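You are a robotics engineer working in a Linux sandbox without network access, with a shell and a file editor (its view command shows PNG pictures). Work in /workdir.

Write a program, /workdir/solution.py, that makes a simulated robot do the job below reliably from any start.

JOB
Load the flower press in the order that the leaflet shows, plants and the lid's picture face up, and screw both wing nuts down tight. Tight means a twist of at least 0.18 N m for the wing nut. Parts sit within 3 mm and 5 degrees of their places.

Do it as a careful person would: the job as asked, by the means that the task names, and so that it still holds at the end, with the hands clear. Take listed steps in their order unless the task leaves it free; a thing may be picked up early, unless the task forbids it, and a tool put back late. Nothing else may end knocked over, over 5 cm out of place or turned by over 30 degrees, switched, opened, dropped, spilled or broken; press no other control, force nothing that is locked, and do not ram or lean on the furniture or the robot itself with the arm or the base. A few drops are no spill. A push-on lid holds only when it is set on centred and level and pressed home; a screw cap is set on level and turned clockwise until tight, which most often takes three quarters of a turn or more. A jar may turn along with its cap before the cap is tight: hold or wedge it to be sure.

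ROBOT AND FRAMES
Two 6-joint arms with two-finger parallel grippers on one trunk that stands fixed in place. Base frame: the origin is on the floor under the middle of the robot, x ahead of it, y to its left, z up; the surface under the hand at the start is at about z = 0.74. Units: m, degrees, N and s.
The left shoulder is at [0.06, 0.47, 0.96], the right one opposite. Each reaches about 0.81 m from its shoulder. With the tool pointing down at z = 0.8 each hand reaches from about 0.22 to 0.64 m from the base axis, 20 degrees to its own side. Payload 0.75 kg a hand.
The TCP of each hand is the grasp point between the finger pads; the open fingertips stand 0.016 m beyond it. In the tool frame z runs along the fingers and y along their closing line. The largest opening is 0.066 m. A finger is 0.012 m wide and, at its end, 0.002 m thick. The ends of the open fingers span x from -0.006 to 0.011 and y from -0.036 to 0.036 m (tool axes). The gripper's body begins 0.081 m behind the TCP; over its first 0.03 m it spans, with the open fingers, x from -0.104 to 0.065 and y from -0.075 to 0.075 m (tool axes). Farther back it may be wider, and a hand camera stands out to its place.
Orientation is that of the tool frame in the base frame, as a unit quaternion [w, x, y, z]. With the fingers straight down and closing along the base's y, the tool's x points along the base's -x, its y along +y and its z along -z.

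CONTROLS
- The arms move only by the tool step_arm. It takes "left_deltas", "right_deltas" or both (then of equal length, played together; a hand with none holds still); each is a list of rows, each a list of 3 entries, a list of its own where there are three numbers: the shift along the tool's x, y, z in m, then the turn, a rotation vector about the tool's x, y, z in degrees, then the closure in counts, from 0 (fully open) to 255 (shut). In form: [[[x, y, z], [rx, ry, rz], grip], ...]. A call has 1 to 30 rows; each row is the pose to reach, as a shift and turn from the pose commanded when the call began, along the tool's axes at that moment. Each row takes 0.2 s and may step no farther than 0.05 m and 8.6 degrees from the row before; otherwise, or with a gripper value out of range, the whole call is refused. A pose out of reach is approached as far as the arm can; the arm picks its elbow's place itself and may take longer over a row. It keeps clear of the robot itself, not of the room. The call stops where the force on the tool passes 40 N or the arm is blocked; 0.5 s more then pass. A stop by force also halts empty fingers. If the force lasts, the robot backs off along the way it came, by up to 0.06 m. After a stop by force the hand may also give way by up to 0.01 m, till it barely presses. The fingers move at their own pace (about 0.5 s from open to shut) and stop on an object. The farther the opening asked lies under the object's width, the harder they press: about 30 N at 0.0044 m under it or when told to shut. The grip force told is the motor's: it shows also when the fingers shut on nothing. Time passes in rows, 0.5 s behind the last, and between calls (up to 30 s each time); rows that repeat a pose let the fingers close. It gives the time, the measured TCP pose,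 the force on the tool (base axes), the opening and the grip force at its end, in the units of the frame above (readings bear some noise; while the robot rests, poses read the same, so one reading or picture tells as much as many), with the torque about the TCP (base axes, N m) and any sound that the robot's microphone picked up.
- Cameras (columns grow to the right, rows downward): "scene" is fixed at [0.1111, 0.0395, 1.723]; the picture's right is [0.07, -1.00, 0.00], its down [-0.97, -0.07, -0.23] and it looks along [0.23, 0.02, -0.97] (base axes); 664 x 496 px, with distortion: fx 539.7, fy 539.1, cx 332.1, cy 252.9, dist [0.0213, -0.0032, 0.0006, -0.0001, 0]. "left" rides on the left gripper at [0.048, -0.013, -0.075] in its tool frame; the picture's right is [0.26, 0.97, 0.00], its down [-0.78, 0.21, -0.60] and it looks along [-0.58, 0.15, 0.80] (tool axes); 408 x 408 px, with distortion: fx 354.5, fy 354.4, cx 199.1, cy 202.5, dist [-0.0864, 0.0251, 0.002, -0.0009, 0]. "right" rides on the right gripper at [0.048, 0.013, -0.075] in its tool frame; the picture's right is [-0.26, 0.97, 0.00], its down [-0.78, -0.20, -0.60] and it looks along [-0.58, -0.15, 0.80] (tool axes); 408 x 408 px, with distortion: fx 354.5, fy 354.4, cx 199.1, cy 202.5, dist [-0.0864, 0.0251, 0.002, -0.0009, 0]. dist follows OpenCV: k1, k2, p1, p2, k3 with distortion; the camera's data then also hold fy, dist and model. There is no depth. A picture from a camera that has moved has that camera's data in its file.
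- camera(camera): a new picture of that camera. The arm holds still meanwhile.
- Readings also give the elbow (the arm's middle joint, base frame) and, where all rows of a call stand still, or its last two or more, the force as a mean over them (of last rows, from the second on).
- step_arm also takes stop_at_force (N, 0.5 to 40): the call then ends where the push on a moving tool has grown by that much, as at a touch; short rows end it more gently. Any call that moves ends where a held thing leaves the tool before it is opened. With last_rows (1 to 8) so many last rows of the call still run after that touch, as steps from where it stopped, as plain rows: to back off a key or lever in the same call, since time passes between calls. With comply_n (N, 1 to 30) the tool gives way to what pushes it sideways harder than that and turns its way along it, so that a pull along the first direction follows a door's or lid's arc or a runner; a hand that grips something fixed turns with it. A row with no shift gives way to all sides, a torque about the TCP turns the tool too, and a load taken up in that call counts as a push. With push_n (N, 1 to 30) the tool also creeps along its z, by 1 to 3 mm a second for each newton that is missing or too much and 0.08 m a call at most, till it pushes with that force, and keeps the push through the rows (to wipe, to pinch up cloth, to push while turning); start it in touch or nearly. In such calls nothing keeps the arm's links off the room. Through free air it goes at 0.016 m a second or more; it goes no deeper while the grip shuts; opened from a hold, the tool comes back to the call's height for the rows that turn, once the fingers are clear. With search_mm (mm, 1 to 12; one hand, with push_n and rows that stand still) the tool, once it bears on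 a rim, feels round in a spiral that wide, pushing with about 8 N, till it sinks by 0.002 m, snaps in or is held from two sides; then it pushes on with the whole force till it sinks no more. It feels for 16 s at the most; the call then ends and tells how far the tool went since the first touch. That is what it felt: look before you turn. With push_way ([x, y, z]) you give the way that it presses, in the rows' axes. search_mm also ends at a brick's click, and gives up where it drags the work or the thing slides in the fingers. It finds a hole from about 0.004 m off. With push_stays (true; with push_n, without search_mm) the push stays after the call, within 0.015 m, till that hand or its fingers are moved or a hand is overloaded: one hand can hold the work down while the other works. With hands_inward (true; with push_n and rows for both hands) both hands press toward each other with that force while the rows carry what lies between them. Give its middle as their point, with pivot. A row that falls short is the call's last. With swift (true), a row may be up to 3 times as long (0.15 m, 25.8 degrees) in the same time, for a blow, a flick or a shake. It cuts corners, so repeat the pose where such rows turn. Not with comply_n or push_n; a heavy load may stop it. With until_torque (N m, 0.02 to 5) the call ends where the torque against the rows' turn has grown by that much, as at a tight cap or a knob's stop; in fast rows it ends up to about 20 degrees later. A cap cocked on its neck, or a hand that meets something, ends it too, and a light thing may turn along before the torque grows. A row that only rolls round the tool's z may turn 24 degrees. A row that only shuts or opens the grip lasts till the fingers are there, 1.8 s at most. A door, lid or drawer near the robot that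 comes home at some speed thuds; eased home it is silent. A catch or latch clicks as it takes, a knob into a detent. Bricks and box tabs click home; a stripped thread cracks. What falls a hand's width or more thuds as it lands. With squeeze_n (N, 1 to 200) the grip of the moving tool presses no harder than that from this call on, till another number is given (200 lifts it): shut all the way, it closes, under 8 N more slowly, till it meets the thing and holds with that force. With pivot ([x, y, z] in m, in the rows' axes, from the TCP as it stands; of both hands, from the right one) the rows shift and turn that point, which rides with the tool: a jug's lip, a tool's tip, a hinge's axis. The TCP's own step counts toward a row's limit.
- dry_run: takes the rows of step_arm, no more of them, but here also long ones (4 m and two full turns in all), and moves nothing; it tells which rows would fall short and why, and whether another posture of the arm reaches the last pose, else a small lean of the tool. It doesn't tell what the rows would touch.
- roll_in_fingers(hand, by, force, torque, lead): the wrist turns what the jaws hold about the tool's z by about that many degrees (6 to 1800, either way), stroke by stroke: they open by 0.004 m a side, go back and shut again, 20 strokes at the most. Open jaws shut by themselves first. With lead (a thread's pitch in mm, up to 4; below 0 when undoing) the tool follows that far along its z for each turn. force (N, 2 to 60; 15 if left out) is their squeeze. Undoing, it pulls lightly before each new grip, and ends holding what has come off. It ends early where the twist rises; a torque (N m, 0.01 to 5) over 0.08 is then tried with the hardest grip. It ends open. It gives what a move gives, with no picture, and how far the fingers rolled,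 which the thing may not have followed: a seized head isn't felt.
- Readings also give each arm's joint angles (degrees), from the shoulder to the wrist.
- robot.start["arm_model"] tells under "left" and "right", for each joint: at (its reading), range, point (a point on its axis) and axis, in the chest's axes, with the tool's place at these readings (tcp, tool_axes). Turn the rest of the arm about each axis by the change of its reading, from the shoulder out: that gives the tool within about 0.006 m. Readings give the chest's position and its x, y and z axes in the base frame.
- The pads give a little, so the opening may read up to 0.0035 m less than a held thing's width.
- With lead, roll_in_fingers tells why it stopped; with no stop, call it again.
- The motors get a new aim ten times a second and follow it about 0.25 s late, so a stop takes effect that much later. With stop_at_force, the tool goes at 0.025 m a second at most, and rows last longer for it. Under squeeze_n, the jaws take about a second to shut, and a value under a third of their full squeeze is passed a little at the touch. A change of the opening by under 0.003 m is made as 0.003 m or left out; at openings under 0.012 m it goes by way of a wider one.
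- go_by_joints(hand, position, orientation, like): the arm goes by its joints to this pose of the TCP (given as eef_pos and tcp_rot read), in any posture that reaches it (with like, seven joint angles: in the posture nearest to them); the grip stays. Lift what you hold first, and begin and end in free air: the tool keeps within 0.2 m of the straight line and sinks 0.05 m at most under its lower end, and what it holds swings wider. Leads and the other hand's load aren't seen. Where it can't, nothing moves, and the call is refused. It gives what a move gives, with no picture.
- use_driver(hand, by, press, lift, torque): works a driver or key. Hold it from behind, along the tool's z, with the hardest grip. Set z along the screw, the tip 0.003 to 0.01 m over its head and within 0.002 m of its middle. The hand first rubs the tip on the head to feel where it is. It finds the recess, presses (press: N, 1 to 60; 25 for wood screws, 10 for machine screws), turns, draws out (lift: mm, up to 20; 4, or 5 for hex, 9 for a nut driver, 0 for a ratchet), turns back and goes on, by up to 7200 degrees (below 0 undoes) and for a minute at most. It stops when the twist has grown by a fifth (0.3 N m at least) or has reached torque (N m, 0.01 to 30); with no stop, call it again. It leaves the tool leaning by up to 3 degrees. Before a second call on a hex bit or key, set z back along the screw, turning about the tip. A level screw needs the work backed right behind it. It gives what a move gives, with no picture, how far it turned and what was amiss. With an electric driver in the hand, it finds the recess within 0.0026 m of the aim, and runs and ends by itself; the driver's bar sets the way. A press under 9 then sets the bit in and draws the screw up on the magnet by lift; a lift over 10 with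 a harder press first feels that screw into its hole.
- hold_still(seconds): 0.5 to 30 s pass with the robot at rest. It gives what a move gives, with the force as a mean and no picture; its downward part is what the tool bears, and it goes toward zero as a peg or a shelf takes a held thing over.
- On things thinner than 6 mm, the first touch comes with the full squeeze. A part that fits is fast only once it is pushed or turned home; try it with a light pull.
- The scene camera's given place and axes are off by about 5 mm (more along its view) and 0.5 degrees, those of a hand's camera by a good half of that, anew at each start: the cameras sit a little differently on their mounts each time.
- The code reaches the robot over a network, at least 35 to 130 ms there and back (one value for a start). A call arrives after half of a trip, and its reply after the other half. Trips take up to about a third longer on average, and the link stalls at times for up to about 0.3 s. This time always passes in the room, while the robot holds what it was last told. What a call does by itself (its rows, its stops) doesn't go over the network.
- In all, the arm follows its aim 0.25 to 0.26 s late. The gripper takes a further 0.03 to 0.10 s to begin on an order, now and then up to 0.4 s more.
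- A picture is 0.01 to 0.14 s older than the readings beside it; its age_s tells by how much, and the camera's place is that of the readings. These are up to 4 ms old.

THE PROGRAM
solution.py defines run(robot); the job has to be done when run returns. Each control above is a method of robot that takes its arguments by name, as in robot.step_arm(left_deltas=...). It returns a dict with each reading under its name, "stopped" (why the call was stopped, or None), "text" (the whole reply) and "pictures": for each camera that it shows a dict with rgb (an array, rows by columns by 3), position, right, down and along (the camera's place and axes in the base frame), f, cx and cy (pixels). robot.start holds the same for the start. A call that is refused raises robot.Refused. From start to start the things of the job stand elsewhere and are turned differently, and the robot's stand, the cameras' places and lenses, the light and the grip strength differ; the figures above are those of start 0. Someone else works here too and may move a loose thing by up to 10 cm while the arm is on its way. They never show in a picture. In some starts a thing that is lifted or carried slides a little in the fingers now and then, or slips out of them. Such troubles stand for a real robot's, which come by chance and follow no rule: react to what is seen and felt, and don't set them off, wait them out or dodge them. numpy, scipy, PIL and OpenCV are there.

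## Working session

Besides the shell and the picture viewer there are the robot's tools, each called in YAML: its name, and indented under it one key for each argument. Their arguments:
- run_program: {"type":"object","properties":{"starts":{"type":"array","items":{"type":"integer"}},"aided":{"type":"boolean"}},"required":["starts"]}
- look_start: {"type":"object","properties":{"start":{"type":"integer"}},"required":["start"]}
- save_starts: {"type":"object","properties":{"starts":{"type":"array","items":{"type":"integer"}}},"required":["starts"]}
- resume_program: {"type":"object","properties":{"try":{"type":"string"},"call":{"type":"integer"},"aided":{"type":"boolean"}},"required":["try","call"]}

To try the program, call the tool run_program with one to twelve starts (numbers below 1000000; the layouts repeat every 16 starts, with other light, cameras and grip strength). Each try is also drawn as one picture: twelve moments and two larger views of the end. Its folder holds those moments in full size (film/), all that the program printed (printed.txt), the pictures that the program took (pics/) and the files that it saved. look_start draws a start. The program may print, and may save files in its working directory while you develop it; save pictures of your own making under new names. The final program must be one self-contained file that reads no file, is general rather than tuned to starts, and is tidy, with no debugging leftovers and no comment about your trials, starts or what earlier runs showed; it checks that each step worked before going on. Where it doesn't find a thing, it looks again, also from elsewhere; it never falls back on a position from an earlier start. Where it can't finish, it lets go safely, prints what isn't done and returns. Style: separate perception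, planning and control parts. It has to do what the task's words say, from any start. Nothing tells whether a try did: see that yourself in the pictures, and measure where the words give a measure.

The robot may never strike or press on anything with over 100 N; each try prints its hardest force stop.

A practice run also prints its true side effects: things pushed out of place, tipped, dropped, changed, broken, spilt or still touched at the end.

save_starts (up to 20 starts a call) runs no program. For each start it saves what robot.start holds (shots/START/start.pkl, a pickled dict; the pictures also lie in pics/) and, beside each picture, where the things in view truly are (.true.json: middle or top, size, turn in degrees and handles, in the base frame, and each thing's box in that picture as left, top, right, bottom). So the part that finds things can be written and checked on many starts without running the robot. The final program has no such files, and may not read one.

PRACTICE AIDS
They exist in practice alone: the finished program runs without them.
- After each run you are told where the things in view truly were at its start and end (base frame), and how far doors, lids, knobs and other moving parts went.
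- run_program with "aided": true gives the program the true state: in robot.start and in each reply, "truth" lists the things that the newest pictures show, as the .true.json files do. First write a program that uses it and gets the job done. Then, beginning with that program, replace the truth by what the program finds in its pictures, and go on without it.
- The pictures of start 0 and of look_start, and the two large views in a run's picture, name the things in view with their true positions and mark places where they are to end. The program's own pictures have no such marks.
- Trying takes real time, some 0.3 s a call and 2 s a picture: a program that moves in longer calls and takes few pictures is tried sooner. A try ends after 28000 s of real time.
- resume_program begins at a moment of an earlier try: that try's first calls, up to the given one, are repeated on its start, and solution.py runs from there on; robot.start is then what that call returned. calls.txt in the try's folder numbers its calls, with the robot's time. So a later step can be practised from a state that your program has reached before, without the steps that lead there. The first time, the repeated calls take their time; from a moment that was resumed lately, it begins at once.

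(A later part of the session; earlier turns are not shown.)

```bash
cd /workdir; cat src/80_skills.py
```

```text
# ======================================================================================================
# Control II: skills, each of which looks whether it has worked
# ======================================================================================================

SQUEEZE = {"card": 7, "pansy": 4, "fern": 4, "lid": 30, "nut": 15, "hardest": 200}  # N
NUDGE = spread((1.5, 1.5, 0.05), (0.05, 0.05, 0.8))  # how far a lying thing may move unseen
SLIP = spread(1.2, 2)  # a held one
BOARD_SHIFT = spread((3, 3, 0), (0, 0, 0.7))  # and the board, under work on the press
STILL = np.zeros(6)
HOVER = 0.0035  # how high over the bolts' tips a thing is aimed
TRIALS = np.array([(0, 0), (0, 0), (0, -0.7), (0, 0.7), (-0.7, 0), (0.7, 0)]) * MM  # and how far off them


class Worker:
    """Looks around, and takes things up and puts them down."""

    def __init__(self, robot):
        self.rig = Rig(robot)
        self.scene, self.arms = self.rig.scene, self.rig.arms
        self.origins = {}  # for each hand that holds something, the tool's pose at which it may let go

    def watch(self, cameras, doubts):
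        self.scene.follow([self.rig.view(name) for name in cameras], doubts)

    def park(self, side):
        goal = parking_posture(self.scene, side)
        if np.abs(goal - self.arms[side].hand.q).max() > 4 * DEG:
            self.arms[side].travel(goal)

    def face(self, side, points, distances, elevations, liking=None):
        """Bring a hand's camera to a place from which it sees some points. Tells whether there is such a place."""
        goal = viewpoint(Room(self.scene, side), points, distances, elevations, liking)
        if goal is not None:
            self.arms[side].travel(goal)
        return goal is not None

    def find_kit(self):
        """Look for the kit from the scene camera, and else from the hands."""
        for camera in ("scene",) + SIDES:
            if camera in SIDES:
                self.face(camera, ring(0.3, 12, BOARD_Z) + [*WORK_MIDDLE, 0], (0.45, 0.5, 0.55), (55, 65, 75))
            view = self.rig.view(camera)
            if self.scene.find_kit(view):
                self.scene.find_resting_plates(self.scene.sight(view))
            if camera in SIDES:
                self.park(camera)
            if self.scene.board:
                return
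        raise Trouble("the flower press is not to be seen")

    def survey(self, scatter=0.0):
        """Find everything afresh, from several places; scatter shifts these places at random."""
        scene, sights = self.scene, []

        def look(camera):
            view = self.rig.view(camera)
            fit = scene.register(view)
            if camera == "scene" and not (fit and fit.verdict(scene.board)) and scene.find_kit(view):
                fit = scene.register(view, without=scene.press() + scene.pieces)
            if fit or not scene.vague(view.camera):
                sights.append(scene.sight(view))

        for side in SIDES:
            self.park(side)
        if not scene.board:
            self.find_kit()
        scene.board.loosen(BOARD_SHIFT)
        look("scene")
        for side in SIDES:
            for points, distances, elevations in survey_views(scene, side, scatter):
                if self.face(side, points, distances, elevations):
                    look(side)
            self.park(side)
        if not scene.find_press(sights):
            raise Trouble("the press is not to be seen")
        if len(scene.stack) < len(LEAFLET_ORDER):
            scene.find_plates(sights)
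        scene.find_nuts(sights)

    def examine(self, nut):
        """Look at a nut closely, from two sides."""
        spot = apply(nut.pose(), NUT.middle)
        side = min(SIDES, key=lambda side: self.scene.hands[side].distance(spot))
        self.park(OTHER[side])
        sights = []

        def apart(camera):
            return sum(-0.5 * abs(np.arccos(camera[:3, 2] @ sight.to_camera[2, :3] * 0.999) - 0.8) for sight in sights)

        for elevations in ((35, 45), (45, 60, 75)):
            if (self.face(side, spot + ring(0.02, 8), (0.17, 0.21, 0.26), elevations, apart)
                    or self.face(side, spot + ring(0.02, 8), (0.3, 0.36), (35, 50, 65), apart)):
                view = self.rig.view(side)
                self.scene.register(view, without=[nut])
                sights.append(self.scene.sight(view))
        self.scene.examine_nut(nut, sights)
        self.rig.look(side)

    def review_press(self, side):
        """Stand back and find the press again, which may have turned or slid."""
        scene = self.scene
        self.face(side, apply(scene.base.pose(), BASE.rim), (0.26, 0.32, 0.38), (45, 60))
        views = [self.rig.view(camera) for camera in ("scene", side)]
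        scene.board.loosen(BOARD_SHIFT)
        for view in views:
            scene.register(view, without=scene.press())
        if not scene.find_press([scene.sight(view) for view in views]):
            raise Trouble("the press is not where it was")

    def reach_for(self, thing, grip):
        """Bring the open fingers around a thing, looking at it on the way down."""
        arm, moving = self.arms[grip.side], self.scene.base if thing.holder else thing
        self.park(OTHER[grip.side])
        arm.go_to(raised(thing.pose() @ grip.tool, 0.045))
        arm.set_gap(min(grip.width + LEEWAY, OPEN_GAP))
        self.watch([grip.side, "scene"], {moving: NUDGE})
        arm.move(raised(thing.pose() @ grip.tool, 0.020))
        self.watch([grip.side], {moving: 0.3 * NUDGE})
        arm.move(raised(thing.pose() @ grip.tool, 0.005), 0.004)
        arm.settle(thing.pose() @ grip.tool)
        self.rig.look(grip.side)

    def clasp(self, grip, squeeze):
        self.arms[grip.side].set_gap(0, squeeze)
        self.check_hold(grip)

    def check_hold(self, grip):
        if abs(self.arms[grip.side].hand.gap - grip.width) > 0.004:
            raise Trouble("the %s hand does not hold what it should" % grip.side)

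    def look_at_load(self, thing, grip):
        """See how a held thing sits in the fingers; where glare hides a plate from the hand, from above."""
        self.check_hold(grip)
        try:
            self.watch([grip.side], {thing: SLIP})
        except Trouble:
            if thing.kind == "nut":
                raise
            self.watch(["scene"], {thing: SLIP})

    def let_go(self, grip, room=0.016):
        self.arms[grip.side].set_gap(min(grip.width + room, OPEN_GAP))
        self.origins.pop(grip.side, None)

    def take(self, thing, grip):
        """Lift a loose thing, and see how it sits in the fingers."""
        arm = self.arms[grip.side]
        self.reach_for(thing, grip)
        self.origins[grip.side] = arm.hand.pose()
        self.clasp(grip, SQUEEZE[thing.kind])
        thing.put(thing.pose(), spread(2, 6) if thing.kind == "nut" else spread(1.5, 2), arm.hand)
        self.rig.look(grip.side)
        arm.rise(0.045)
        self.look_at_load(thing, grip)

    def set_down(self, thing, grip):
        """Lower a held thing until it touches the floor at its goal, and leave it there."""
        arm = self.arms[grip.side]
        arm.go_to(raised(grip.goal @ inverse(thing.local()), 0.04))
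        self.look_at_load(thing, grip)
        tool = raised(grip.goal @ inverse(thing.local()), MM)
        arm.move(raised(tool, 0.008))
        arm.settle(tool, 2 * MM)
        self.let_go(grip)
        thing.put(grip.goal, spread(3, 10) if thing.kind == "nut" else spread((2, 2, 0.3), (0.3, 0.2, 1.5)))
        arm.rise()
        arm.set_gap(OPEN_GAP)

    def hold_over_bolts(self, thing, grip, place, bores):
        """Bring the bores of a held thing to just above the bolts, on the line down, while the other hand watches.

        The place is the thing's pose in the base's frame when it is level with the bolts' tips.
        """
        scene, arm, cameras = self.scene, self.arms[grip.side], [grip.side, OTHER[grip.side]]

        def tool(height):
            level = scene.base.pose() @ place @ inverse(thing.local())
            line, outward, _ = arm.way_down(level)
            return frame(origin=height * line - 0.3 * MM * outward) @ level

        if np.linalg.norm((tool(0) - arm.hand.pose())[:3, 3]) > 0.035:
            arm.go_to(tool(0.024))
            if not self.face(cameras[1], *watching_view(thing, scene.base.pose() @ place)):
                raise Trouble("the bolts cannot be watched")
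        self.check_hold(grip)
        self.watch(cameras, {scene.base: NUDGE, thing: SLIP})
        arm.move(tool(HOVER + 0.003), 0.005)
        for attempt in range(6):
            arm.home_in(tool(HOVER), apply(thing.local(), bores))
            self.watch(cameras, {thing: 0.25 * SLIP})
            misses = apply(thing.pose(), bores) - apply(tool(HOVER) @ thing.local(), bores)
            if arm.off_aim(misses) < 1.15 + 0.15 * attempt:
                return
        raise Trouble("the %s does not come to rest over the bolts" % thing.kind)

    def thread(self, thing, grip, place, bores, depth, gone_on):
        """Lower the bores of a held thing by a depth over the bolts' tips, and try again until their offsets from
        the tips tell that it has gone on. Gives these offsets."""
        scene, arm = self.scene, self.arms[grip.side]

        def offsets():
            return apply(inverse(scene.base.pose()) @ thing.pose(), bores) - apply(place, bores)

        for x, y in TRIALS:
            self.hold_over_bolts(thing, grip, shift(x, y) @ place, bores)
            origin = self.origins.pop(grip.side)  # what may be on the bolts is let go there after a mishap
            arm.slide(-(depth + offsets()[:, 2].mean()) * arm.way_down()[0], 0.003)
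            self.watch([grip.side, OTHER[grip.side]], {thing: SLIP, scene.base: 0.4 * NUDGE})
            if gone_on(offsets()):
                return offsets()
            arm.play([frame(origin=0.008 * arm.way_down()[0]) @ raised(arm.command, rise) for rise in (0, 0.012)])
            self.origins[grip.side] = origin
        raise Trouble("the %s does not go onto the bolts" % thing.kind)

    def recover(self):
        """Put back whatever is in the hands, open them and take them up."""
        for side, arm in self.arms.items():
            origin = self.origins.pop(side, None)
            steps = [arm.rise, lambda: arm.go_to(raised(origin, 0.04)), lambda: arm.move(raised(origin, 0.002), 0.004)]
            away = origin is not None and np.linalg.norm((origin - arm.hand.pose())[:3, 3]) > 0.008
            opened = arm.hand.gap + 0.016 if arm.hand.gap > 0.003 else 0.0
            steps = steps * bool(away and opened) + [lambda: arm.set_gap(opened), arm.rise, lambda: arm.set_gap(OPEN_GAP)]
            for step in steps:
                try:
                    step()
                except Trouble as trouble:
                    print("While letting go:", trouble)
            self.scene.pieces = [thing for thing in self.scene.pieces if thing.holder is not arm.hand]
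```

```bash
cd /workdir; cat src/40_scene.py
```

```text
# ======================================================================================================
# Perception III: the scene as a whole
# ======================================================================================================

SEATED = spread((0.6, 0.6, 0.2), (0.1, 0.1, 0.4))  # the play of a plate on the stack


class Scene:
    """The robot's hands and cameras, the kit, and the plates and nuts, all in one belief."""

    def __init__(self, start):
        self.belief, self.rng = Belief(), np.random.default_rng(0)
        self.hands = {}
        self.cameras = {"scene": Thing(self.belief, picture_pose(start["pictures"]["scene"]), spread(8, 0.6))}
        for side in SIDES:
            kinematics = Kinematics(start["arm_model"][side], np.array(start["chest position"]))
            self.hands[side] = Hand(self.belief, kinematics, kinematics.read(start, side))
            self.cameras[side] = self._hand_camera(side, start)
        self.board, self.base, self.fixtures, self.pieces = None, None, [], []
        self.stack, self.tight = [], []

    def _hand_camera(self, side, start):
        """A hand's camera, placed in the tool frame by where it sees its own fingers."""
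        camera = Thing(self.belief, CAMERA_MOUNTS[side], spread((2.2, 1.6, 4), 0.3))
        fingers = Thing(self.belief, np.eye(4), shape=Fingers(side, start[side + "_finger_gap"]))
        fit = Fit(View(start["pictures"][side], camera), [fingers], list, (25, 15, 8, 4, 3, 2, 2))
        fit.keep() if fit.share()[0] > 0.4 else fit.undo()
        camera.holder = self.hands[side]
        return camera

    def kit(self):
        """The kit's frame: the place of the base on the board."""
        return self.board.pose() @ inverse(BOARD_PLACE)

    def loose(self, *kinds):
        return [thing for thing in self.pieces if thing.kind in kinds and not thing.holder]

    def held(self, side):
        return [thing for thing in self.pieces if thing.holder is self.hands[side]]

    def mounted(self):
        return [thing for thing in self.pieces if thing.kind == "nut" and thing.holder is self.base]

    def press(self):
        return [self.base] + self.stack + self.mounted()

    def top(self):
        return (self.stack or [self.base])[-1]

    def marks(self):
        """What the press is known by: its base, and its top plate unless that is a card, which looks like the base."""
        return [self.base] + [plate for plate in self.stack[-1:] if plate.kind != "card"]

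    def stack_height(self):
        return sum(plate.shape.thickness for plate in self.stack)

    def nut_on(self, bolt):
        """The nut that sits on a bolt, or None."""
        return next((nut for nut in self.mounted() if nut.local()[0, 3] * HOLES[bolt, 0] > 0), None)

    def play_under(self, nut):
        """How high over the stack a nut stands on its bolt."""
        return nut.local()[2, 3] - self.stack_height()

    def slabs(self, ignore=()):
        return [(thing.shape, thing.pose()) for thing in self.fixtures + self.pieces
                if thing.kind != "nut" and not thing.carried() and thing not in ignore]

    def screens(self, hands=True):
        """Everything that can hide something, with its owner."""
        things = [thing for thing in self.fixtures + self.pieces if thing is not self.board]
        return ([(thing, part) for thing in things for part in thing.parts()]
                + [(None, part) for hand in self.hands.values() if hands for part in hand.parts()])

    def sight(self, view):
        leaflet = [(LEAFLET, self.kit())] if self.board else []
        return Sight(view, leaflet + [part for hand in self.hands.values() for part in hand.parts()])

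    def vague(self, camera):
        return np.sqrt(np.diag(self.belief.doubt(camera))[3:].max()) > 0.5 * DEG

    def register(self, view, without=()):
        """Correct the belief by a picture. Gives the fit, or None where the picture agrees too little with it.

        A plate or nut that is not where it was believed to be is left out, so that it misleads nothing else.
        """
        unseen = set(self.stack).difference(self.marks()).union(without)
        things = [thing for thing in self.fixtures + self.pieces if thing not in unseen]
        landmarks = [thing for thing in things if thing.kind not in ("rest", "nut") and not thing.carried()]
        near = view.camera.pose()[2, 3] < TABLE_Z + 0.2
        reaches = (14, 8, 5, 3, 2) if near else (8, 5, 3, 2, 1.5)
        for search in [True] if self.vague(view.camera) else [False, True]:
            guess = search_camera(view, landmarks, self.rng) if search else None
            fit = Fit(view, things, self.screens, reaches, guess)
            lost = [thing for thing in things if thing in self.pieces + [self.base]
                    and fit.support[thing][0] < 0.3 * fit.support[thing][1] - 3]
            if 0 < len(lost) <= 3:
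                fit.undo()
                fit = Fit(view, [thing for thing in things if thing not in lost], self.screens, reaches, guess)
            share, count = fit.share()
            if share > 0.45 and count > 25:
                fit.keep()
                return fit
            fit.undo()
        return None

    def find_kit(self, view):
        """Look anywhere for the board with the base on it. Tells whether it was found."""
        sights, area = [self.sight(view)], grid((0.1, 0.9), (-0.6, 0.7), 0.005, BASE_Z)
        pose = scan(sights, PATTERNS["kit"], area, np.arange(-135, -44, 3) * DEG, 1)[0]
        pose, match = seek(sights, PATTERNS["kit"], pose, spread((4, 4, 0), (0, 0, 1.5)), self.rng)
        if match < 0.35:
            return False
        doubt, on_board = spread((20, 20, 0), (0, 0, 3)), inverse(BOARD_PLACE)
        if self.board:
            self.board.put(pose @ BOARD_PLACE, doubt)
            return True
        self.board = Thing(self.belief, pose @ BOARD_PLACE, doubt, shape=BOARD, kind="board")
        self.base = Thing(self.belief, on_board, spread((0.2, 0.2, 0.05), (0.02, 0.02, 0.1)), self.board, BASE, "base")
        self.fixtures = [self.board, self.base]
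        self.fixtures += [Thing(self.belief, on_board @ place, None, self.board, REST, "rest") for place in REST_PLACES]
        Fit(sights[0].view, self.fixtures[:2], self.screens, (4, 3, 2))
        for thing in self.fixtures[:2]:
            thing.anchor, self.belief.mean[thing.own] = thing.local(), 0
        return True

    def _area(self):
        middle = self.board.pose()[:2, 3]
        return grid(middle[0] + np.array([-0.3, 0.3]), middle[1] + np.array([-0.42, 0.42]), 0.004, REST_Z + 0.003)

    def _add(self, kind, pose, deviations):
        self.pieces.append(Thing(self.belief, pose, deviations, shape=PLATES.get(kind, NUT), kind=kind))
        return self.pieces[-1]

    def _fit_to(self, sights, things):
        """Fit the outlines of some slabs to sights. Gives the share of them that was found, the ends counting half."""
        counts = np.array([[0, 1], [0, 1]])
        for sight in sights if things else ():
            screens = [(None, part) for part in sight.screens]
            fit = Fit(sight.view, things, lambda: screens + self.screens(hands=False), (4, 3, 2, 1.5))
            fit.keep()
            for edges in fit.edges:
                long = np.isin(edges.edge, (1, 3))
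                counts += [(fit.agreeing[edges.thing][part].sum(), part.sum()) for part in (long, ~long)]
        return np.mean(counts[:, 0] / counts[:, 1])

    def find_press(self, sights):
        """Put the press where its outline fits the sights best. Tells whether it is seen."""
        def state():
            return self.belief.mean.copy(), self.belief.covariance.copy(), self.base.anchor

        before, best = state(), (0.55, state(), False)
        for pose in self._press_guesses(sights):
            self.move_press(pose, 2)
            best = max(best, (self._fit_to(sights, self.marks()), state(), True), key=lambda entry: entry[0])
            self.belief.mean, self.belief.covariance, self.base.anchor = copy.deepcopy(before)
            if best[0] > 0.8:
                break
        _, (self.belief.mean, self.belief.covariance, self.base.anchor), seen = best
        return seen

    def _press_guesses(self, sights):
        """Poses that the press may have: the one it had, then those that the colours of its top speak for."""
        was, top = self.base.pose(), self.marks()[-1]
        pattern, start = PATTERNS[top.kind], top.pose()
        yield was
        for reach in (1, 4):
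            yield seek(sights, pattern, start, reach * spread((10, 10, 0), (0, 0, 7)), self.rng)[0] @ inverse(start) @ was
        for pose in scan(sights, pattern, self._area(), heading(start) + np.arange(-88, 89, 8) * DEG, 4):
            pose[2, 3] = start[2, 3]
            yield seek(sights, pattern, pose, spread((8, 8, 0), (0, 0, 5)), self.rng)[0] @ inverse(start) @ was

    def move_press(self, pose, doubt):
        """Take the press as standing on the board at about this pose, within a doubt in millimetres."""
        level = shift(*pose[:2, 3], BASE_Z) @ turn(z=heading(pose))
        self.base.put(level, spread((doubt, doubt, 0.05), (0.02, 0.02, 0.7 * doubt)), self.board)

    def find_plates(self, sights):
        """Find afresh the plates that are not yet counted to the stack; first the lid, which may cover others."""
        self.pieces = [thing for thing in self.pieces if thing in self.stack or thing.kind == "nut"]
        wanted = LEAFLET_ORDER[len(self.stack):]
        for kind in dict.fromkeys(reversed(wanted)):
            found = sorted(self._candidates(sights, kind, wanted.count(kind) + 1), key=lambda entry: -entry[0])
            self.pieces += [plate for _, plate in found[:wanted.count(kind)]]
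        self._fit_to(sights, self.loose(*PLATES))
        for plate in self.loose(*PLATES):
            self._settle(plate)

    def _candidates(self, sights, kind, count):
        """Plates of a kind that both colours and edges speak for, each with its merit."""
        shape, guesses = PLATES[kind], []
        seat = self.base.pose() @ shift(z=self.stack_height() + shape.thickness)
        for pose in scan(sights, PATTERNS[kind], self._area(), np.arange(0, 360, 8) * DEG, count):
            over_press = np.linalg.norm((pose - seat)[:2, 3]) < 0.04
            pose[2, 3] = seat[2, 3] + 0.010 if over_press else REST_Z + shape.thickness
            pose, match = seek(sights, PATTERNS[kind], pose, spread((5, 5, 16 if over_press else 6), 5), self.rng)
            backward = kind != "fern" and pose[:3, 0] @ seat[:3, 0] < 0
            guesses.append((pose @ turn(z=np.pi * backward), spread(3, 3), match, over_press))
        if kind == LEAFLET_ORDER[len(self.stack)]:
            guesses.append((seat, SEATED, rating(sights, PATTERNS[kind], seat[None])[0], True))
        found, best_over_press = [], []
        for pose, deviations, match, over_press in guesses:
            if match > 0.45 and not (over_press and kind == self.top().kind):
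                plate = Thing(self.belief, pose, deviations, shape=shape, kind=kind)
                share = self._fit_to(sights, [plate])
                underside = apply(raised(plate.pose(), -shape.thickness), shape.border)
                sunk = (floor(self.slabs(self.loose(*PLATES)), underside) - underside[:, 2]).max()
                if share > (0.6 if over_press else 0.4) and sunk < (0.003 if over_press else 0.010):
                    (best_over_press if over_press else found).append((match + share - 0.3 * over_press, plate))
        return found + sorted(best_over_press, key=lambda entry: entry[0])[-1:]

    def find_resting_plates(self, sight):
        """Find the plates that lie squarely on rests. One sight is enough for that, as their height is known."""
        for place in REST_PLACES:
            options = [(kind, self.kit() @ place @ shift(z=PLATES[kind].thickness)) for kind in PLATES]
            found = [(kind, *seek([sight], PATTERNS[kind], pose, spread((4, 4, 0), (0, 0, 3)), self.rng))
                     for kind, pose in options]
            kind, pose, match = max(found, key=lambda entry: entry[2])
            if match > 0.65:
                self._add(kind, pose, spread((5, 5, 0.3), (0.3, 0.2, 2)))

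    def _settle(self, plate):
        """A plate that is seen to lie about level on the table, the board or a rest, does so exactly."""
        pose = plate.pose()
        no_lower = [thing for thing in self.pieces if thing.pose()[2, 3] >= pose[2, 3]]
        under = floor(self.slabs(no_lower), apply(pose, np.r_[plate.shape.border, ring(0.005, 4)])).max()
        height = under + plate.shape.thickness
        if abs(pose[2, 3] - height) < 2.5 * MM and slant(pose) < 3.5 * DEG and under < REST_Z + MM:
            plate.put(shift(*pose[:2, 3], height) @ turn(z=heading(pose)), spread((2, 2, 0.4), (0.3, 0.2, 1)))
        else:
            plate.put(pose, spread(2, (3, 3, 1.5)))

    def seat(self, plate):
        """Count a plate to the stack if it is the next one and lies flat on the stack. Tells whether it does."""
        local, height = inverse(self.base.pose()) @ plate.pose(), self.stack_height() + plate.shape.thickness
        place = shift(z=height) @ turn(z=np.pi * (local[0, 0] < 0))
        seated = (plate.kind == LEAFLET_ORDER[len(self.stack)]
                  and np.abs(apply(local, HOLES) - apply(place, HOLES)).max() < 2.5 * MM)
        if seated:
            pose = self.base.pose() @ shift(*local[:2, 3], height) @ turn(z=heading(local))
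            plate.put(pose, SEATED, self.base)
            self.stack.append(plate)
        return seated

    def find_nuts(self, sights):
        """Find afresh, and roughly, the nuts that are not yet tight."""
        self.pieces = [thing for thing in self.pieces if thing.kind != "nut" or thing in self.tight]
        area = self._area()
        area[..., 2] = floor(self.slabs(), area.reshape(-1, 3)).reshape(area.shape[:2]) + 0.008
        found = [find_nut(sights, spot, self.rng) for spot in red_spots(sights, area)[:4]]
        for pose, match in sorted(found, key=lambda entry: -entry[1]):
            others = [thing.pose()[:3, 3] for thing in self.pieces if thing.kind == "nut"]
            if match > 0.35 and len(others) < 2 and all(np.linalg.norm(pose[:3, 3] - other) > 0.025 for other in others):
                self._add("nut", pose, spread(3, 15))

    def examine_nut(self, nut, sights):
        """Find from close sights just how a nut lies or stands. One that stands on a bolt belongs to the press."""
        pose, match = find_nut(sights, apply(nut.pose(), NUT.middle), self.rng)
        if match < 0.55:
            raise Trouble("a nut is not where it was")
        nut.put(pose, spread(1.2, 4))
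        bolts = np.linalg.norm((apply(self.base.pose(), HOLES) - pose[:3, 3])[:, :2], axis=1)
        under = floor(self.slabs(), pose[None, :3, 3])[0]
        if slant(pose) < 15 * DEG and bolts.min() < 3 * MM:
            self.mount(nut, bolts.argmin(), pose)
        elif slant(pose) < 15 * DEG and abs(pose[2, 3] - under) < 2.5 * MM:
            nut.put(shift(*pose[:2, 3], under) @ turn(z=heading(pose)), spread((1, 1, 0.2), (0.3, 0.3, 3)))

    def mount(self, nut, bolt, pose):
        """Take a nut as standing on a bolt, with about the height and heading of a pose."""
        local = inverse(self.base.pose()) @ pose
        height = np.clip(local[2, 3], self.stack_height(), BOLT_Z - BASE_Z)
        nut.put(self.base.pose() @ shift(*HOLES[bolt, :2], height) @ turn(z=heading(local)),
                spread((0.4, 0.4, 0.6), (0.6, 0.6, 4)), self.base)

    def drag_press(self, nut, bolt, pose):
        """Take a nut as standing on a bolt at a pose, and the press as having gone there with it."""
        self.move_press(shift(*(pose[:3, 3] - apply(self.base.pose(), HOLES[bolt]))[:2]) @ self.base.pose(), 1)
        self.mount(nut, bolt, pose)

    def follow_nut(self, nut, bolt, view):
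        """Find a nut that is being screwed down. How far the press has turned under it is left open."""
        height = nut.pose()[2, 3]
        if not self._search(nut, nut.pose(), [self.sight(view)]):
            raise Trouble("the nut is not where it was")
        self.register(view, without=[thing for thing in self.press() if thing is not nut])
        self.drag_press(nut, bolt, raised(nut.pose(), height - nut.pose()[2, 3]))

    def follow(self, views, doubts):
        """Correct the poses of things that may have moved by these doubts; search for those that fit no picture."""
        for thing, deviations in doubts.items():
            thing.loosen(deviations)
        before = {thing: thing.local() for thing in doubts}
        lost = self._unconfirmed(doubts, views)
        for thing in lost:
            start = thing.holder.pose() @ before[thing] if thing.holder else before[thing]
            if not self._search(thing, start, [self.sight(view) for view in views]):
                raise Trouble("the %s is not where it was" % thing.kind)
        if lost:
            self._unconfirmed(lost, views)

    def _unconfirmed(self, things, views):
        """Register pictures, and give the things that some of them miss and none of them shows."""
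        fits, lost = [self.register(view) for view in views], []
        for thing in things:
            shown = self.marks() + self.mounted() if thing is self.base else [thing]
            verdicts = [fit.verdict(part) if fit else False for fit in fits for part in shown]
            if False in verdicts and True not in verdicts:
                lost.append(thing)
        return lost

    def _search(self, thing, start, sights):
        """Search for a thing near a pose. Tells whether it was found."""
        if thing is self.base:
            return self.find_press(sights)
        wide = spread(5, 10) if thing.carried() else spread((5, 5, 0.5), (1, 1, 6))
        if thing.kind == "nut":
            guesses = [start] + list(scattered(np.tile(start, (200, 1, 1)), np.diag(1.5 * wide), self.rng))
            pose, match = seek_nut(sights, guesses, 0.5 * wide, self.rng)
        else:
            pose, match = seek(sights, PATTERNS[thing.kind], start, wide, self.rng)
        if match > 0.55:
            thing.put(pose, 0.3 * wide, thing.holder)
        return match > 0.55
```

```bash
cd /workdir; cat src/57_plan_nuts.py; cat src/70_control.py
```

```text
# ======================================================================================================
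# Planning III: how to stand a nut up, which hand turns it, and where the press stands for that
# ======================================================================================================

WINGS_WIDTH, HUB_WIDTH, LEEWAY = 0.040, 0.012, 0.010
TURNING_REACH = 0.575  # up to here, seen from above, a hand works well straight down
FINGER_ROOM = np.array([(x, y, 0) for x in (-0.031, 0.031) for y in (-0.011, 0, 0.011)])  # around an upright nut
LANE = 0.030  # so far the press can slide toward either row of rests


def pad_margin(points):
    """How far points of the tool frame lie inside the rim of the finger pads."""
    back = FINGERTIP[2] - points[..., 2]
    return np.minimum(back, 0.00575 + 0.18 * back - np.abs(points[..., 0] - FINGERTIP[0]))


def tool_axes(closing, lean):
    along = rotation(closing * lean) @ unit(closing * closing[2] - UP)
    return np.c_[np.cross(closing, along), closing, along]


def tip_grip(room, pose, axes):
    """A tool pose that closes on both wing tips of a nut, as well inside the pads as the floor lets it."""
    tips, across = apply(pose, NUT.TIPS), unit(np.cross(axes[:, 1], UP))
    down = unit(axes[:, 1] * axes[2, 1] - UP)
    offsets = np.array([a * across + d * down for a in range(-8, 9) for d in np.arange(0, 9, 0.25)]) * MM
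    origins = tips.mean(0) - axes @ FINGERTIP + offsets
    ends = [(x, side * (WINGS_WIDTH / 2 + y), 0.016) for x in (-0.002, 0.0095) for side in (-1, 1)
            for y in (0, LEEWAY / 2 + 0.002)]
    corners = (origins[:, None] + ends @ axes.T).reshape(-1, 3)
    clear = (corners[:, 2] - floor(room.slabs, corners, MM)).reshape(len(origins), -1).min(1) > 0.3 * MM
    margins = np.where(clear, pad_margin((tips - origins[:, None]) @ axes).min(1), -1)
    best = (np.minimum(margins, 0.0055) - 0.01 * np.linalg.norm(offsets, axis=1)).argmax()
    return frame(axes, origins[best]), margins[best]


def workable(room, tool, width):
    """The cost of working at a tool pose with the fingers a little wider than this, or None if that cannot be."""
    postures = working_postures(room.hand, tool, 0.04)
    if postures and room.fits(postures[0], width + LEEWAY, 0.1 * MM) and room.fits(postures[1], width + LEEWAY):
        return 0.5 * room.hand.kinematics.strain(postures[0]) + (slant(tool @ DOWN) / (35 * DEG)) ** 2
    return None


def wing_grips(room, pose):
    """Workable grips on a nut's wing tips."""
    grips, wings = [], pose[:3, 0]
    slope = np.arcsin(wings[2])
    slopes = {slope - np.clip(slope, -ease, ease) for ease in (0, 7 * DEG, 14 * DEG)} if abs(slope) > 4 * DEG else {0}
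    for sign, lean in itertools.product((1, -1), range(-54, 55, 6)):
        closings = [sign * (np.cos(s) * unit(wings * [1, 1, 0]) + np.sin(s) * UP) for s in slopes]
        tool, margin = max((tip_grip(room, pose, tool_axes(c, lean * DEG)) for c in closings), key=lambda g: g[1])
        cost = workable(room, tool, WINGS_WIDTH) if margin > -0.3 * MM else None
        if cost is not None:
            grips.append(Grip(room.side, inverse(pose) @ tool, None, WINGS_WIDTH, cost + 2 / (1 + margin / MM)))
    return grips


def hub_grips(room, pose):
    """Workable grips on a nut's hub: on its flanks if it stands; if it lies, on its two ends above the wings."""
    standing = slant(pose) < 10 * DEG
    closing, width = (pose[:3, 1], HUB_WIDTH + 0.004) if standing else (pose[:3, 2], HUB_WIDTH)
    grips = []
    for sign, lean in itertools.product((1, -1), range(-40, 41, 10)) if abs(closing[2]) < 0.55 else ():
        axes = tool_axes(sign * closing, lean * DEG)
        fingertip = apply(pose, (0, 0, HUB_WIDTH / 2)) + (0.001 if standing else -0.003) * axes[:, 2]
        tool = frame(axes, fingertip - axes @ FINGERTIP)
        cost = workable(room, tool, width)
        if cost is not None and (standing or abs(axes[:, 0] @ pose[:3, 1]) < 0.35):
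            grips.append(Grip(room.side, inverse(pose) @ tool, None, width, cost + 4))
    return grips


def free_spots(room):
    """Level places, beside the lane of the press, where a nut has room around it."""
    others = [thing.pose()[:3, 3] for thing in room.scene.loose("nut") if thing not in room.ignore]
    spots = []
    for x, y in itertools.product((-0.2, -0.14, -0.085, 0, 0.085, 0.14, 0.2), (-0.21, -0.175, -0.131, -0.087)):
        around = apply(room.scene.kit(), np.r_[[[x, y, 0]], ring(0.0125, 8) + [x, y, 0]])
        heights = floor(room.slabs, around)
        level = np.ptp(heights) < 0.5 * MM and heights[0] < REST_Z + 0.5 * MM
        if level and floor(room.slabs, around, 0.008).max() < heights[0] + 0.5 * MM:
            spot = np.r_[around[0, :2], heights[0]]
            if all(np.linalg.norm(other - spot) > 0.06 for other in others):
                spots.append(spot)
    return spots


def resting_on(spot, attitude):
    """The pose of a nut in this attitude that just touches the floor, with its middle over a spot."""
    middle = attitude[:3, :3] @ NUT.middle
    return frame(attitude[:3, :3], spot - [middle[0], middle[1], apply(attitude, NUT.corners)[:, 2].min()])


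def upright_goals(room, turner, most):
    """Upright poses for a nut, each with its cost; best are those in reach of the hand that is to turn it.

    A nut that leans a little drops onto its foot, so leans of up to most degrees are allowed.
    """
    goals = []
    for spot in free_spots(room):
        reach, narrow = room.scene.hands[turner].distance(spot), spot[2] > BOARD_Z + MM
        cost = 2 * abs(reach - 0.42) + (3 + 20 * (reach - TURNING_REACH)) * (reach > TURNING_REACH - 0.015)
        for yaw in np.arange(0, 360, 15) * DEG:
            if floor(room.slabs, spot + apply(turn(z=yaw), FINGER_ROOM)).max() < spot[2] + 3 * MM:
                goals += [(cost + (lean / (8 if narrow else 12)) ** 2 + narrow,
                           resting_on(spot, turn(z=yaw) @ turn(x=lean * DEG))) for lean in range(-most, most + 1, 7)]
    return goals


def lying_goals(room, turner):
    """Poses of a nut lying on its hub, each with its cost; best point their wings to the hand that is to turn it."""
    goals, hand = [], room.scene.hands[turner]
    for spot, yaw in itertools.product(free_spots(room), range(0, 360, 30)):
        pose = resting_on(spot, turn(z=yaw * DEG) @ turn(x=90 * DEG))
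        toward = pose[:3, 2] @ unit((hand.kinematics.shoulder - spot) * [1, 1, 0])
        if spot[2] < BOARD_Z + MM:
            goals.append((6 * abs(hand.distance(spot) - 0.48) + 1 - toward, pose))
    return goals


def set_downs(room, grips, goals):
    """For each goal that can be reached, the cheapest of some grips on a nut with that goal; the cheapest first."""
    costs, poses = np.array([cost for cost, _ in goals]), np.array([pose for _, pose in goals]).reshape(-1, 4, 4)
    palm, arm, pairs = np.vstack([solid.corners for solid in PALM]), room.hand.kinematics, []
    for grip in grips:
        tools = poses @ grip.tool
        corners = palm @ tools[:, :3, :3].transpose(0, 2, 1) + tools[:, None, :3, 3]
        wrists = tools[:, :3, :3] @ arm.wrist_in_tool + tools[:, :3, 3]
        hopeful = ((corners[..., 2].min(1) > TABLE_Z + 0.005) & (TRUNK[0][0].distance(corners).min(1) > 0)
                   & (np.linalg.norm(wrists - arm.shoulder, axis=1) < arm.upper + arm.fore))
        leans = np.arccos(np.clip(-tools[:, 2, 2], -1, 1))
        pairs += [(grip.cost + costs[i] + (leans[i] / (35 * DEG)) ** 2, grip, i) for i in np.flatnonzero(hopeful)]
    reached = set()
    for cost, grip, i in sorted(pairs, key=lambda pair: pair[0]):
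        tool = raised(poses[i] @ grip.tool, MM)
        if i not in reached and room.hand.posture(tool, margin=1.0) is not None \
                and workable(room, tool, grip.width) is not None:
            reached.add(i)
            yield Grip(room.side, grip.tool, poses[i], grip.width, cost)


def plan_nut_move(scene, nut, turner):
    """The next pick and place on the way to having a nut upright for the hand that is to turn it, or None.

    A nut that cannot be stood up well from where it lies is first laid where, and how, it can.
    """
    rooms = [Room(scene, side, ignore=[nut], other_arm=False) for side in SIDES]

    def moves(pose, goals):
        return heapq.merge(*[set_downs(room, wing_grips(room, pose) + hub_grips(room, pose), goals) for room in rooms],
                           key=lambda grip: grip.cost)

    upright = upright_goals(rooms[0], turner, 21)
    direct = next(moves(nut.pose(), upright), None)
    for grip in () if direct else itertools.islice(moves(nut.pose(), lying_goals(rooms[0], turner)), 30):
        spot = np.r_[apply(grip.goal, NUT.middle)[:2], apply(grip.goal, NUT.corners)[:, 2].min()]
        at_rest = [resting_on(spot, frame(grip.goal[:3, :3]) @ turn(x=6 * DEG) @ turn(z=roll * DEG)) for roll in (11, -11)]
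        if all(next(moves(pose, upright), None) for pose in at_rest):
            return grip
    return direct or next(moves(nut.pose(), upright_goals(rooms[0], turner, 28)), None)


def upright_grips(side, yaw, width, height):
    """The two grips from straight above on an upright nut, with the fingertips at a height over its foot."""
    return [Grip(side, shift(z=height) @ turn(z=yaw + half_turn) @ DOWN @ frame(origin=-FINGERTIP), width=width)
            for half_turn in (0, np.pi)]


def plan_nut_pick(scene, nut, side):
    """The grip with which a hand takes a loose nut to a bolt; None unless it stands upright beside the lane."""
    room, pose = Room(scene, side, ignore=[nut], other_arm=False), nut.pose()
    if slant(pose) > 6 * DEG or abs(apply(inverse(scene.kit()), pose[:3, 3])[1]) < 0.075:
        return None
    costs = [(workable(room, pose @ grip.tool, grip.width), grip)
             for grip in upright_grips(side, 90 * DEG, WINGS_WIDTH, 0.0055)]
    return min((entry for entry in costs if entry[0] is not None), key=lambda entry: entry[0], default=(0, None))[1]


def wind_at(hand, tool):
    q = hand.posture(tool)
    return -np.inf if q is None else hand.kinematics.wind(q)


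def plan_nut_start(scene, nut, bolt, side):
    """The pose of a held nut on a bolt's tip, in the base's frame, at which the wrist is wound well back."""
    def cost(place):
        return abs(wind_at(scene.hands[side], scene.base.pose() @ place @ inverse(nut.local())) - 135 * DEG)

    return min((shift(*HOLES[bolt, :2], BOLT_Z - BASE_Z) @ turn(z=yaw * DEG) for yaw in range(0, 360, 10)), key=cost)


def plan_wound_grip(scene, nut, side):
    """The grip on the hub of a nut on its bolt, from just over the lid, that leaves the wrist the longer stroke.

    The fingers stand ahead of the wings and close to them, so that they cannot slip round.
    """
    grips = upright_grips(side, -22 * DEG, HUB_WIDTH + 0.003, 0.0035 - scene.play_under(nut))
    return max(grips, key=lambda grip: wind_at(scene.hands[side], nut.pose() @ grip.tool))


def turning_side(scene):
    """The hand that turns the nuts."""
    return min(SIDES, key=lambda side: scene.hands[side].distance(scene.kit()[:3, 3]))


def out_of_bounds(scene, bolt, base):
    """How far a bolt of a press at a pose stands beyond the turning hand's reach, or beyond the board's support."""
    spot = apply(base, HOLES[bolt])
    overhang = abs(apply(inverse(scene.kit()), spot)[0]) - BOARD.points[:, 0].max() + 0.015
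    return max(scene.hands[turning_side(scene)].distance(spot) - TURNING_REACH, overhang)


def plan_turning_place(scene, bolt):
    """The place in the kit's frame where the press stands for work on a bolt; if possible one that suits both bolts."""
    def cost(place):
        own, other = (max(out_of_bounds(scene, number, scene.kit() @ place) + 0.012, 0) for number in (bolt, 1 - bolt))
        return np.linalg.norm(place[:3, 3]) + 100 * own + (other > 0)

    return min((shift(x, y) for x in np.arange(-17, 18) * 0.01 for y in (0, -LANE / 2, -LANE)), key=cost)


def plan_slide(scene, goal):
    """A grip on the lid that slides the press toward a pose, as far as one hand can, or None."""
    lid, start = scene.stack[-1], scene.base.pose()
    for share in (1, 0.5):
        end = nudged(start, twist_to(goal, start) * [share, share, 0, 0, 0, 1])
        grip = plan_carry(scene, lid, [(0, end @ lid.local())], ignore=[scene.base] + scene.stack)
        if grip:
            return grip
    return None


# ======================================================================================================
# Control: moving soft arms, and taking pictures
# ======================================================================================================

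class Arm:
    """Drives one arm so that its readings come to wanted values, in spite of sag and friction."""

    FRICTION = np.array([0.25, 0.7, 0.45, 0.15, 0.2, 0.25]) * DEG
    SAG = np.array([0, -0.146, -0.18, 0, 0, 0]) * DEG  # for each N m of load
    ROWS = 24

    def __init__(self, rig, side):
        self.rig, self.side, self.hand = rig, side, rig.scene.hands[side]
        self.kinematics = self.hand.kinematics
        self.closure, self.bias = 0, np.zeros(6)
        self.command = self.slack()

    def _lead(self, q, way):
        return self.SAG * self.kinematics.load(q) + self.FRICTION * way + self.bias

    def slack(self):
        """The command under which the arm stays where it is, and presses on nothing."""
        return self.kinematics.forward(self.hand.q + self._lead(self.hand.q, 0))

    def send(self, poses, **options):
        """One call through these commanded poses. Tells whether the arm could take them."""
        steps = [inverse(self.command) @ pose for pose in poses]
        rows = [[step[:3, 3].round(6).tolist(), np.degrees(rotation_vector(step[:3, :3])).round(4).tolist(),
                 self.closure] for step in steps]
        reply = self.rig.call("step_arm", **{self.side + "_deltas": rows}, **options)
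        self.command, reached = poses[-1], "out of reach" not in reply["text"]
        if reply["stopped"] or not reached:
            self.bias = np.zeros(6)
            self.command = self.slack()
        if reply["stopped"]:
            raise Stopped("the %s arm was %s" % (self.side, reply["stopped"]))
        return reached

    def play(self, poses, **options):
        """Go through commanded poses, with steps put in where they lie far apart, and come to rest."""
        rows, before = [], self.command
        for pose in poses:
            step = twist_to(pose, before)
            count = int(max(np.linalg.norm(step[:3]) / 0.045, np.linalg.norm(step[3:]) / (8 * DEG))) + 1
            rows += [nudged(before, step * i / count) for i in range(1, count + 1)]
            before = pose
        rows.append(before)
        for first in range(0, len(rows), self.ROWS):
            if not self.send(rows[first:first + self.ROWS], **options):
                raise Trouble("the %s arm fell short of a pose" % self.side)

    def follow(self, path, learn=True):
        """Go through postures, and learn from where the arm comes to rest.

        A joint that has to turn is led by its friction; one that has not is left slack, so that it sticks.
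        """
        poses, before, way = [], self.hand.q, np.zeros(6)
        for q in path:
            way = np.clip(way + (q - before) / (0.02 * DEG), -1, 1)
            poses.append(self.kinematics.forward(q + self._lead(q, way)))
            before = q
        self.play(poses)
        if learn:
            short = np.clip(before - self.hand.q, -3 * DEG, 3 * DEG)
            self.bias += np.where(np.abs(short) > self.FRICTION, 0.8, 0.45) * short

    def sweep(self, stops):
        """Go to postures in turn, with all joints turning evenly."""
        path, start = [], self.hand.q
        for end in stops:
            length = np.linalg.norm(self.kinematics.forward(end)[:3, 3] - self.kinematics.forward(start)[:3, 3])
            path += list(between(start, end, eased(2 + max(length / 0.025, np.linalg.norm(end - start) / (5 * DEG)))))
            start = end
        self.follow(path)

    def travel(self, goal):
        """Go to a posture by a free way."""
        self.sweep(Room(self.rig.scene, self.side).route(goal))

    def postures(self, tools):
        path = [self.hand.posture(tool, margin=-1.0) for tool in tools]
        if any(q is None for q in path):
            raise Trouble("the %s arm cannot reach" % self.side)
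        return path

    def go_to(self, tool):
        """Take the tool to a true pose by a free way."""
        self.travel(self.postures([tool])[0])

    def move(self, tool, pace=0.008):
        """Take the tool straight to a true pose, by about pace metres a row."""
        start = self.hand.pose()
        step = twist_to(tool, start)
        count = 1 + max(np.linalg.norm(step[:3]) / pace, np.linalg.norm(step[3:]) / (4 * DEG))
        self.follow(self.postures([nudged(start, step * share) for share in eased(count)]))

    def settle(self, tool, within=1.2 * MM):
        """Go slowly to a true pose nearby, and again while friction leaves the tool short of it."""
        for _ in range(4):
            self.move(tool, 0.003)
            error = twist_to(tool, self.hand.pose())
            if np.linalg.norm(error[:3]) < within and np.linalg.norm(error[3:]) < 2 * DEG:
                return

    def rise(self, height=0.05):
        """Take the tool up, and toward the shoulder as far as its reach asks for that."""
        tool = self.hand.pose()
        inward = unit((self.kinematics.shoulder - tool[:3, 3]) * [1, 1, 0])
        goals = [frame(origin=height * (UP + share * inward)) @ tool for share in (0, 0.1, 0.3, 0.6)]
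        self.move(next((goal for goal in goals if self.hand.posture(goal, margin=-0.5) is not None), goals[-1]))

    def wind(self):
        return self.kinematics.wind(self.hand.q)

    def swing(self, end, rate, sink=0.0):
        """Roll the tool about the upright through the fingertips to a true pose, told to stand lower by sink."""
        start = self.hand.pose()
        angle = self.wind() - self.kinematics.wind(self.postures([end])[0])
        step, count = twist_to(turned(end, -angle), start), int(abs(angle) / rate) + 1
        shares = np.r_[np.arange(1, count + 1) / count, 1]
        self.follow(self.postures([raised(turned(nudged(start, step * share), angle * share), -sink)
                                   for share in shares]), learn=False)

    def bear_on(self, push, angle=0.0, **options):
        """Push down toward a force, and roll clockwise by an angle about the upright through the fingertips.

        Only changes are added to the command, so that the push is kept up in spite of the joints' friction.
        """
        q, start = self.hand.q, self.hand.pose()
        lean = self.SAG * self.kinematics.jacobian(q)[2] * 0.7 * (push - self.push())
        lead, count = self.kinematics.posture(self.command) - q + lean, int(angle / (4 * DEG)) + 1
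        path = self.postures([turned(start, angle * share) for share in np.arange(1, count + 1) / count])
        self.play([self.kinematics.forward(q + lead) for q in path + path[-1:]], **options)

    def press_down(self, push):
        """Feel down to the work, until the push is near a force."""
        for _ in range(5):
            if self.push() < push - 4:
                self.bear_on(push)

    def push(self):
        return self.rig.reply[self.side + "_ft_force"][2]

    def twist(self):
        """The torque with which the work resists a clockwise turn, the wrist's friction included."""
        return self.rig.reply[self.side + "_ft_torque"][2]

    def as_commanded(self, twist):
        """The change of the command that truly moves the tool by this twist."""
        q = self.hand.q
        true = self.kinematics.jacobian(self.hand.true_joints(q))
        return self.kinematics.jacobian(q) @ np.linalg.solve(true, twist)

    def slide(self, offset, pace=0.004, **options):
        """Shift the command without turning it, which disturbs the arm least."""
        step = np.r_[self.as_commanded(np.r_[offset, 0, 0, 0])[:3], 0, 0, 0]
        self.play([nudged(self.command, step * share) for share in eased(1 + np.linalg.norm(offset) / pace)], **options)

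    def way_down(self, tool=None):
        """The step for each unit of height on the line along which the tool is lowered, and the directions out from
        the shoulder and across. The line slants, so that every big joint has to turn and none of them sticks."""
        outward = unit(((self.command if tool is None else tool)[:3, 3] - self.kinematics.shoulder) * [1, 1, 0])
        return UP - 0.3 * outward, outward, np.cross(UP, outward)

    def off_aim(self, misses):
        """How badly some points miss their places, as a share of what friction lets be expected."""
        line, outward, across = self.way_down()
        level = misses - np.outer(misses[:, 2], line)
        return max(np.hypot(level @ outward / 0.75, level @ across / 0.5).max(), np.abs(misses[:, 2]).max() / 1.7) / MM

    def home_in(self, tool, points):
        """Come down the slanted line onto a true pose, until some points of the tool frame stand at their places.

        Friction leaves the joints the same way behind after the same approach, so each approach corrects the last.
        """
        line, _, across = self.way_down()
        approach = [0.020 * line + aside * across for aside in (0.007, 0.007, 0.002)]
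        approach += [height * line for height in np.linspace(0.020, 0, 6)]
        for attempt in range(8):
            error = twist_to(tool, self.hand.pose())
            misses = apply(tool, points) - apply(self.hand.pose(), points)
            if attempt and self.off_aim(misses) < 0.7 + 0.1 * attempt:
                return
            askew = self.off_aim(misses - misses.mean(0)) > 0.65 or np.linalg.norm(error[3:]) > 1.5 * DEG
            change = self.as_commanded(error) if askew else self.as_commanded(np.r_[misses.mean(0), 0, 0, 0])
            change *= np.repeat([1, askew], 3) * (1.0 if np.abs(misses).max() > 1.5 * MM else 0.6)
            start, goal = raised(self.command, 0.012), nudged(self.command, change)
            if askew:
                self.play([start, raised(goal, 0.016)])
            self.play([raised(goal, 0.016) if askew else start] + [frame(origin=offset) @ goal for offset in approach])

    def set_gap(self, gap, squeeze=200):
        """Open or shut the fingers; with a gap of 0 they hold what they meet with this force."""
        self.closure = int(np.clip(round((OPEN_GAP - gap) / (0.2615 * MM)), 0, 255))
        self.send([self.command] * 3, squeeze_n=squeeze)


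def eased(count):
    """Shares of a way, for about that many rows that start and end gently."""
    shares = np.arange(1, int(count) + 1) / int(count)
    return shares * shares * (3 - 2 * shares)


class Rig:
    """The robot: passes calls on and keeps the scene's hands in step with the readings."""

    def __init__(self, robot):
        self.robot, self.scene, self.reply = robot, Scene(robot.start), robot.start
        self.arms = {side: Arm(self, side) for side in SIDES}

    def call(self, name, **arguments):
        try:
            self.reply = getattr(self.robot, name)(**arguments)
        except self.robot.Refused as refusal:
            raise Trouble("%s was refused: %s" % (name, refusal))
        for side, hand in self.scene.hands.items():
            hand.moved_to(hand.kinematics.read(self.reply, side), self.reply[side + "_finger_gap"])
        return self.reply

    def view(self, name):
        return View(self.robot.camera(camera=name)["pictures"][name], self.scene.cameras[name])

    def look(self, name, **options):
        return self.scene.register(self.view(name), **options)
```

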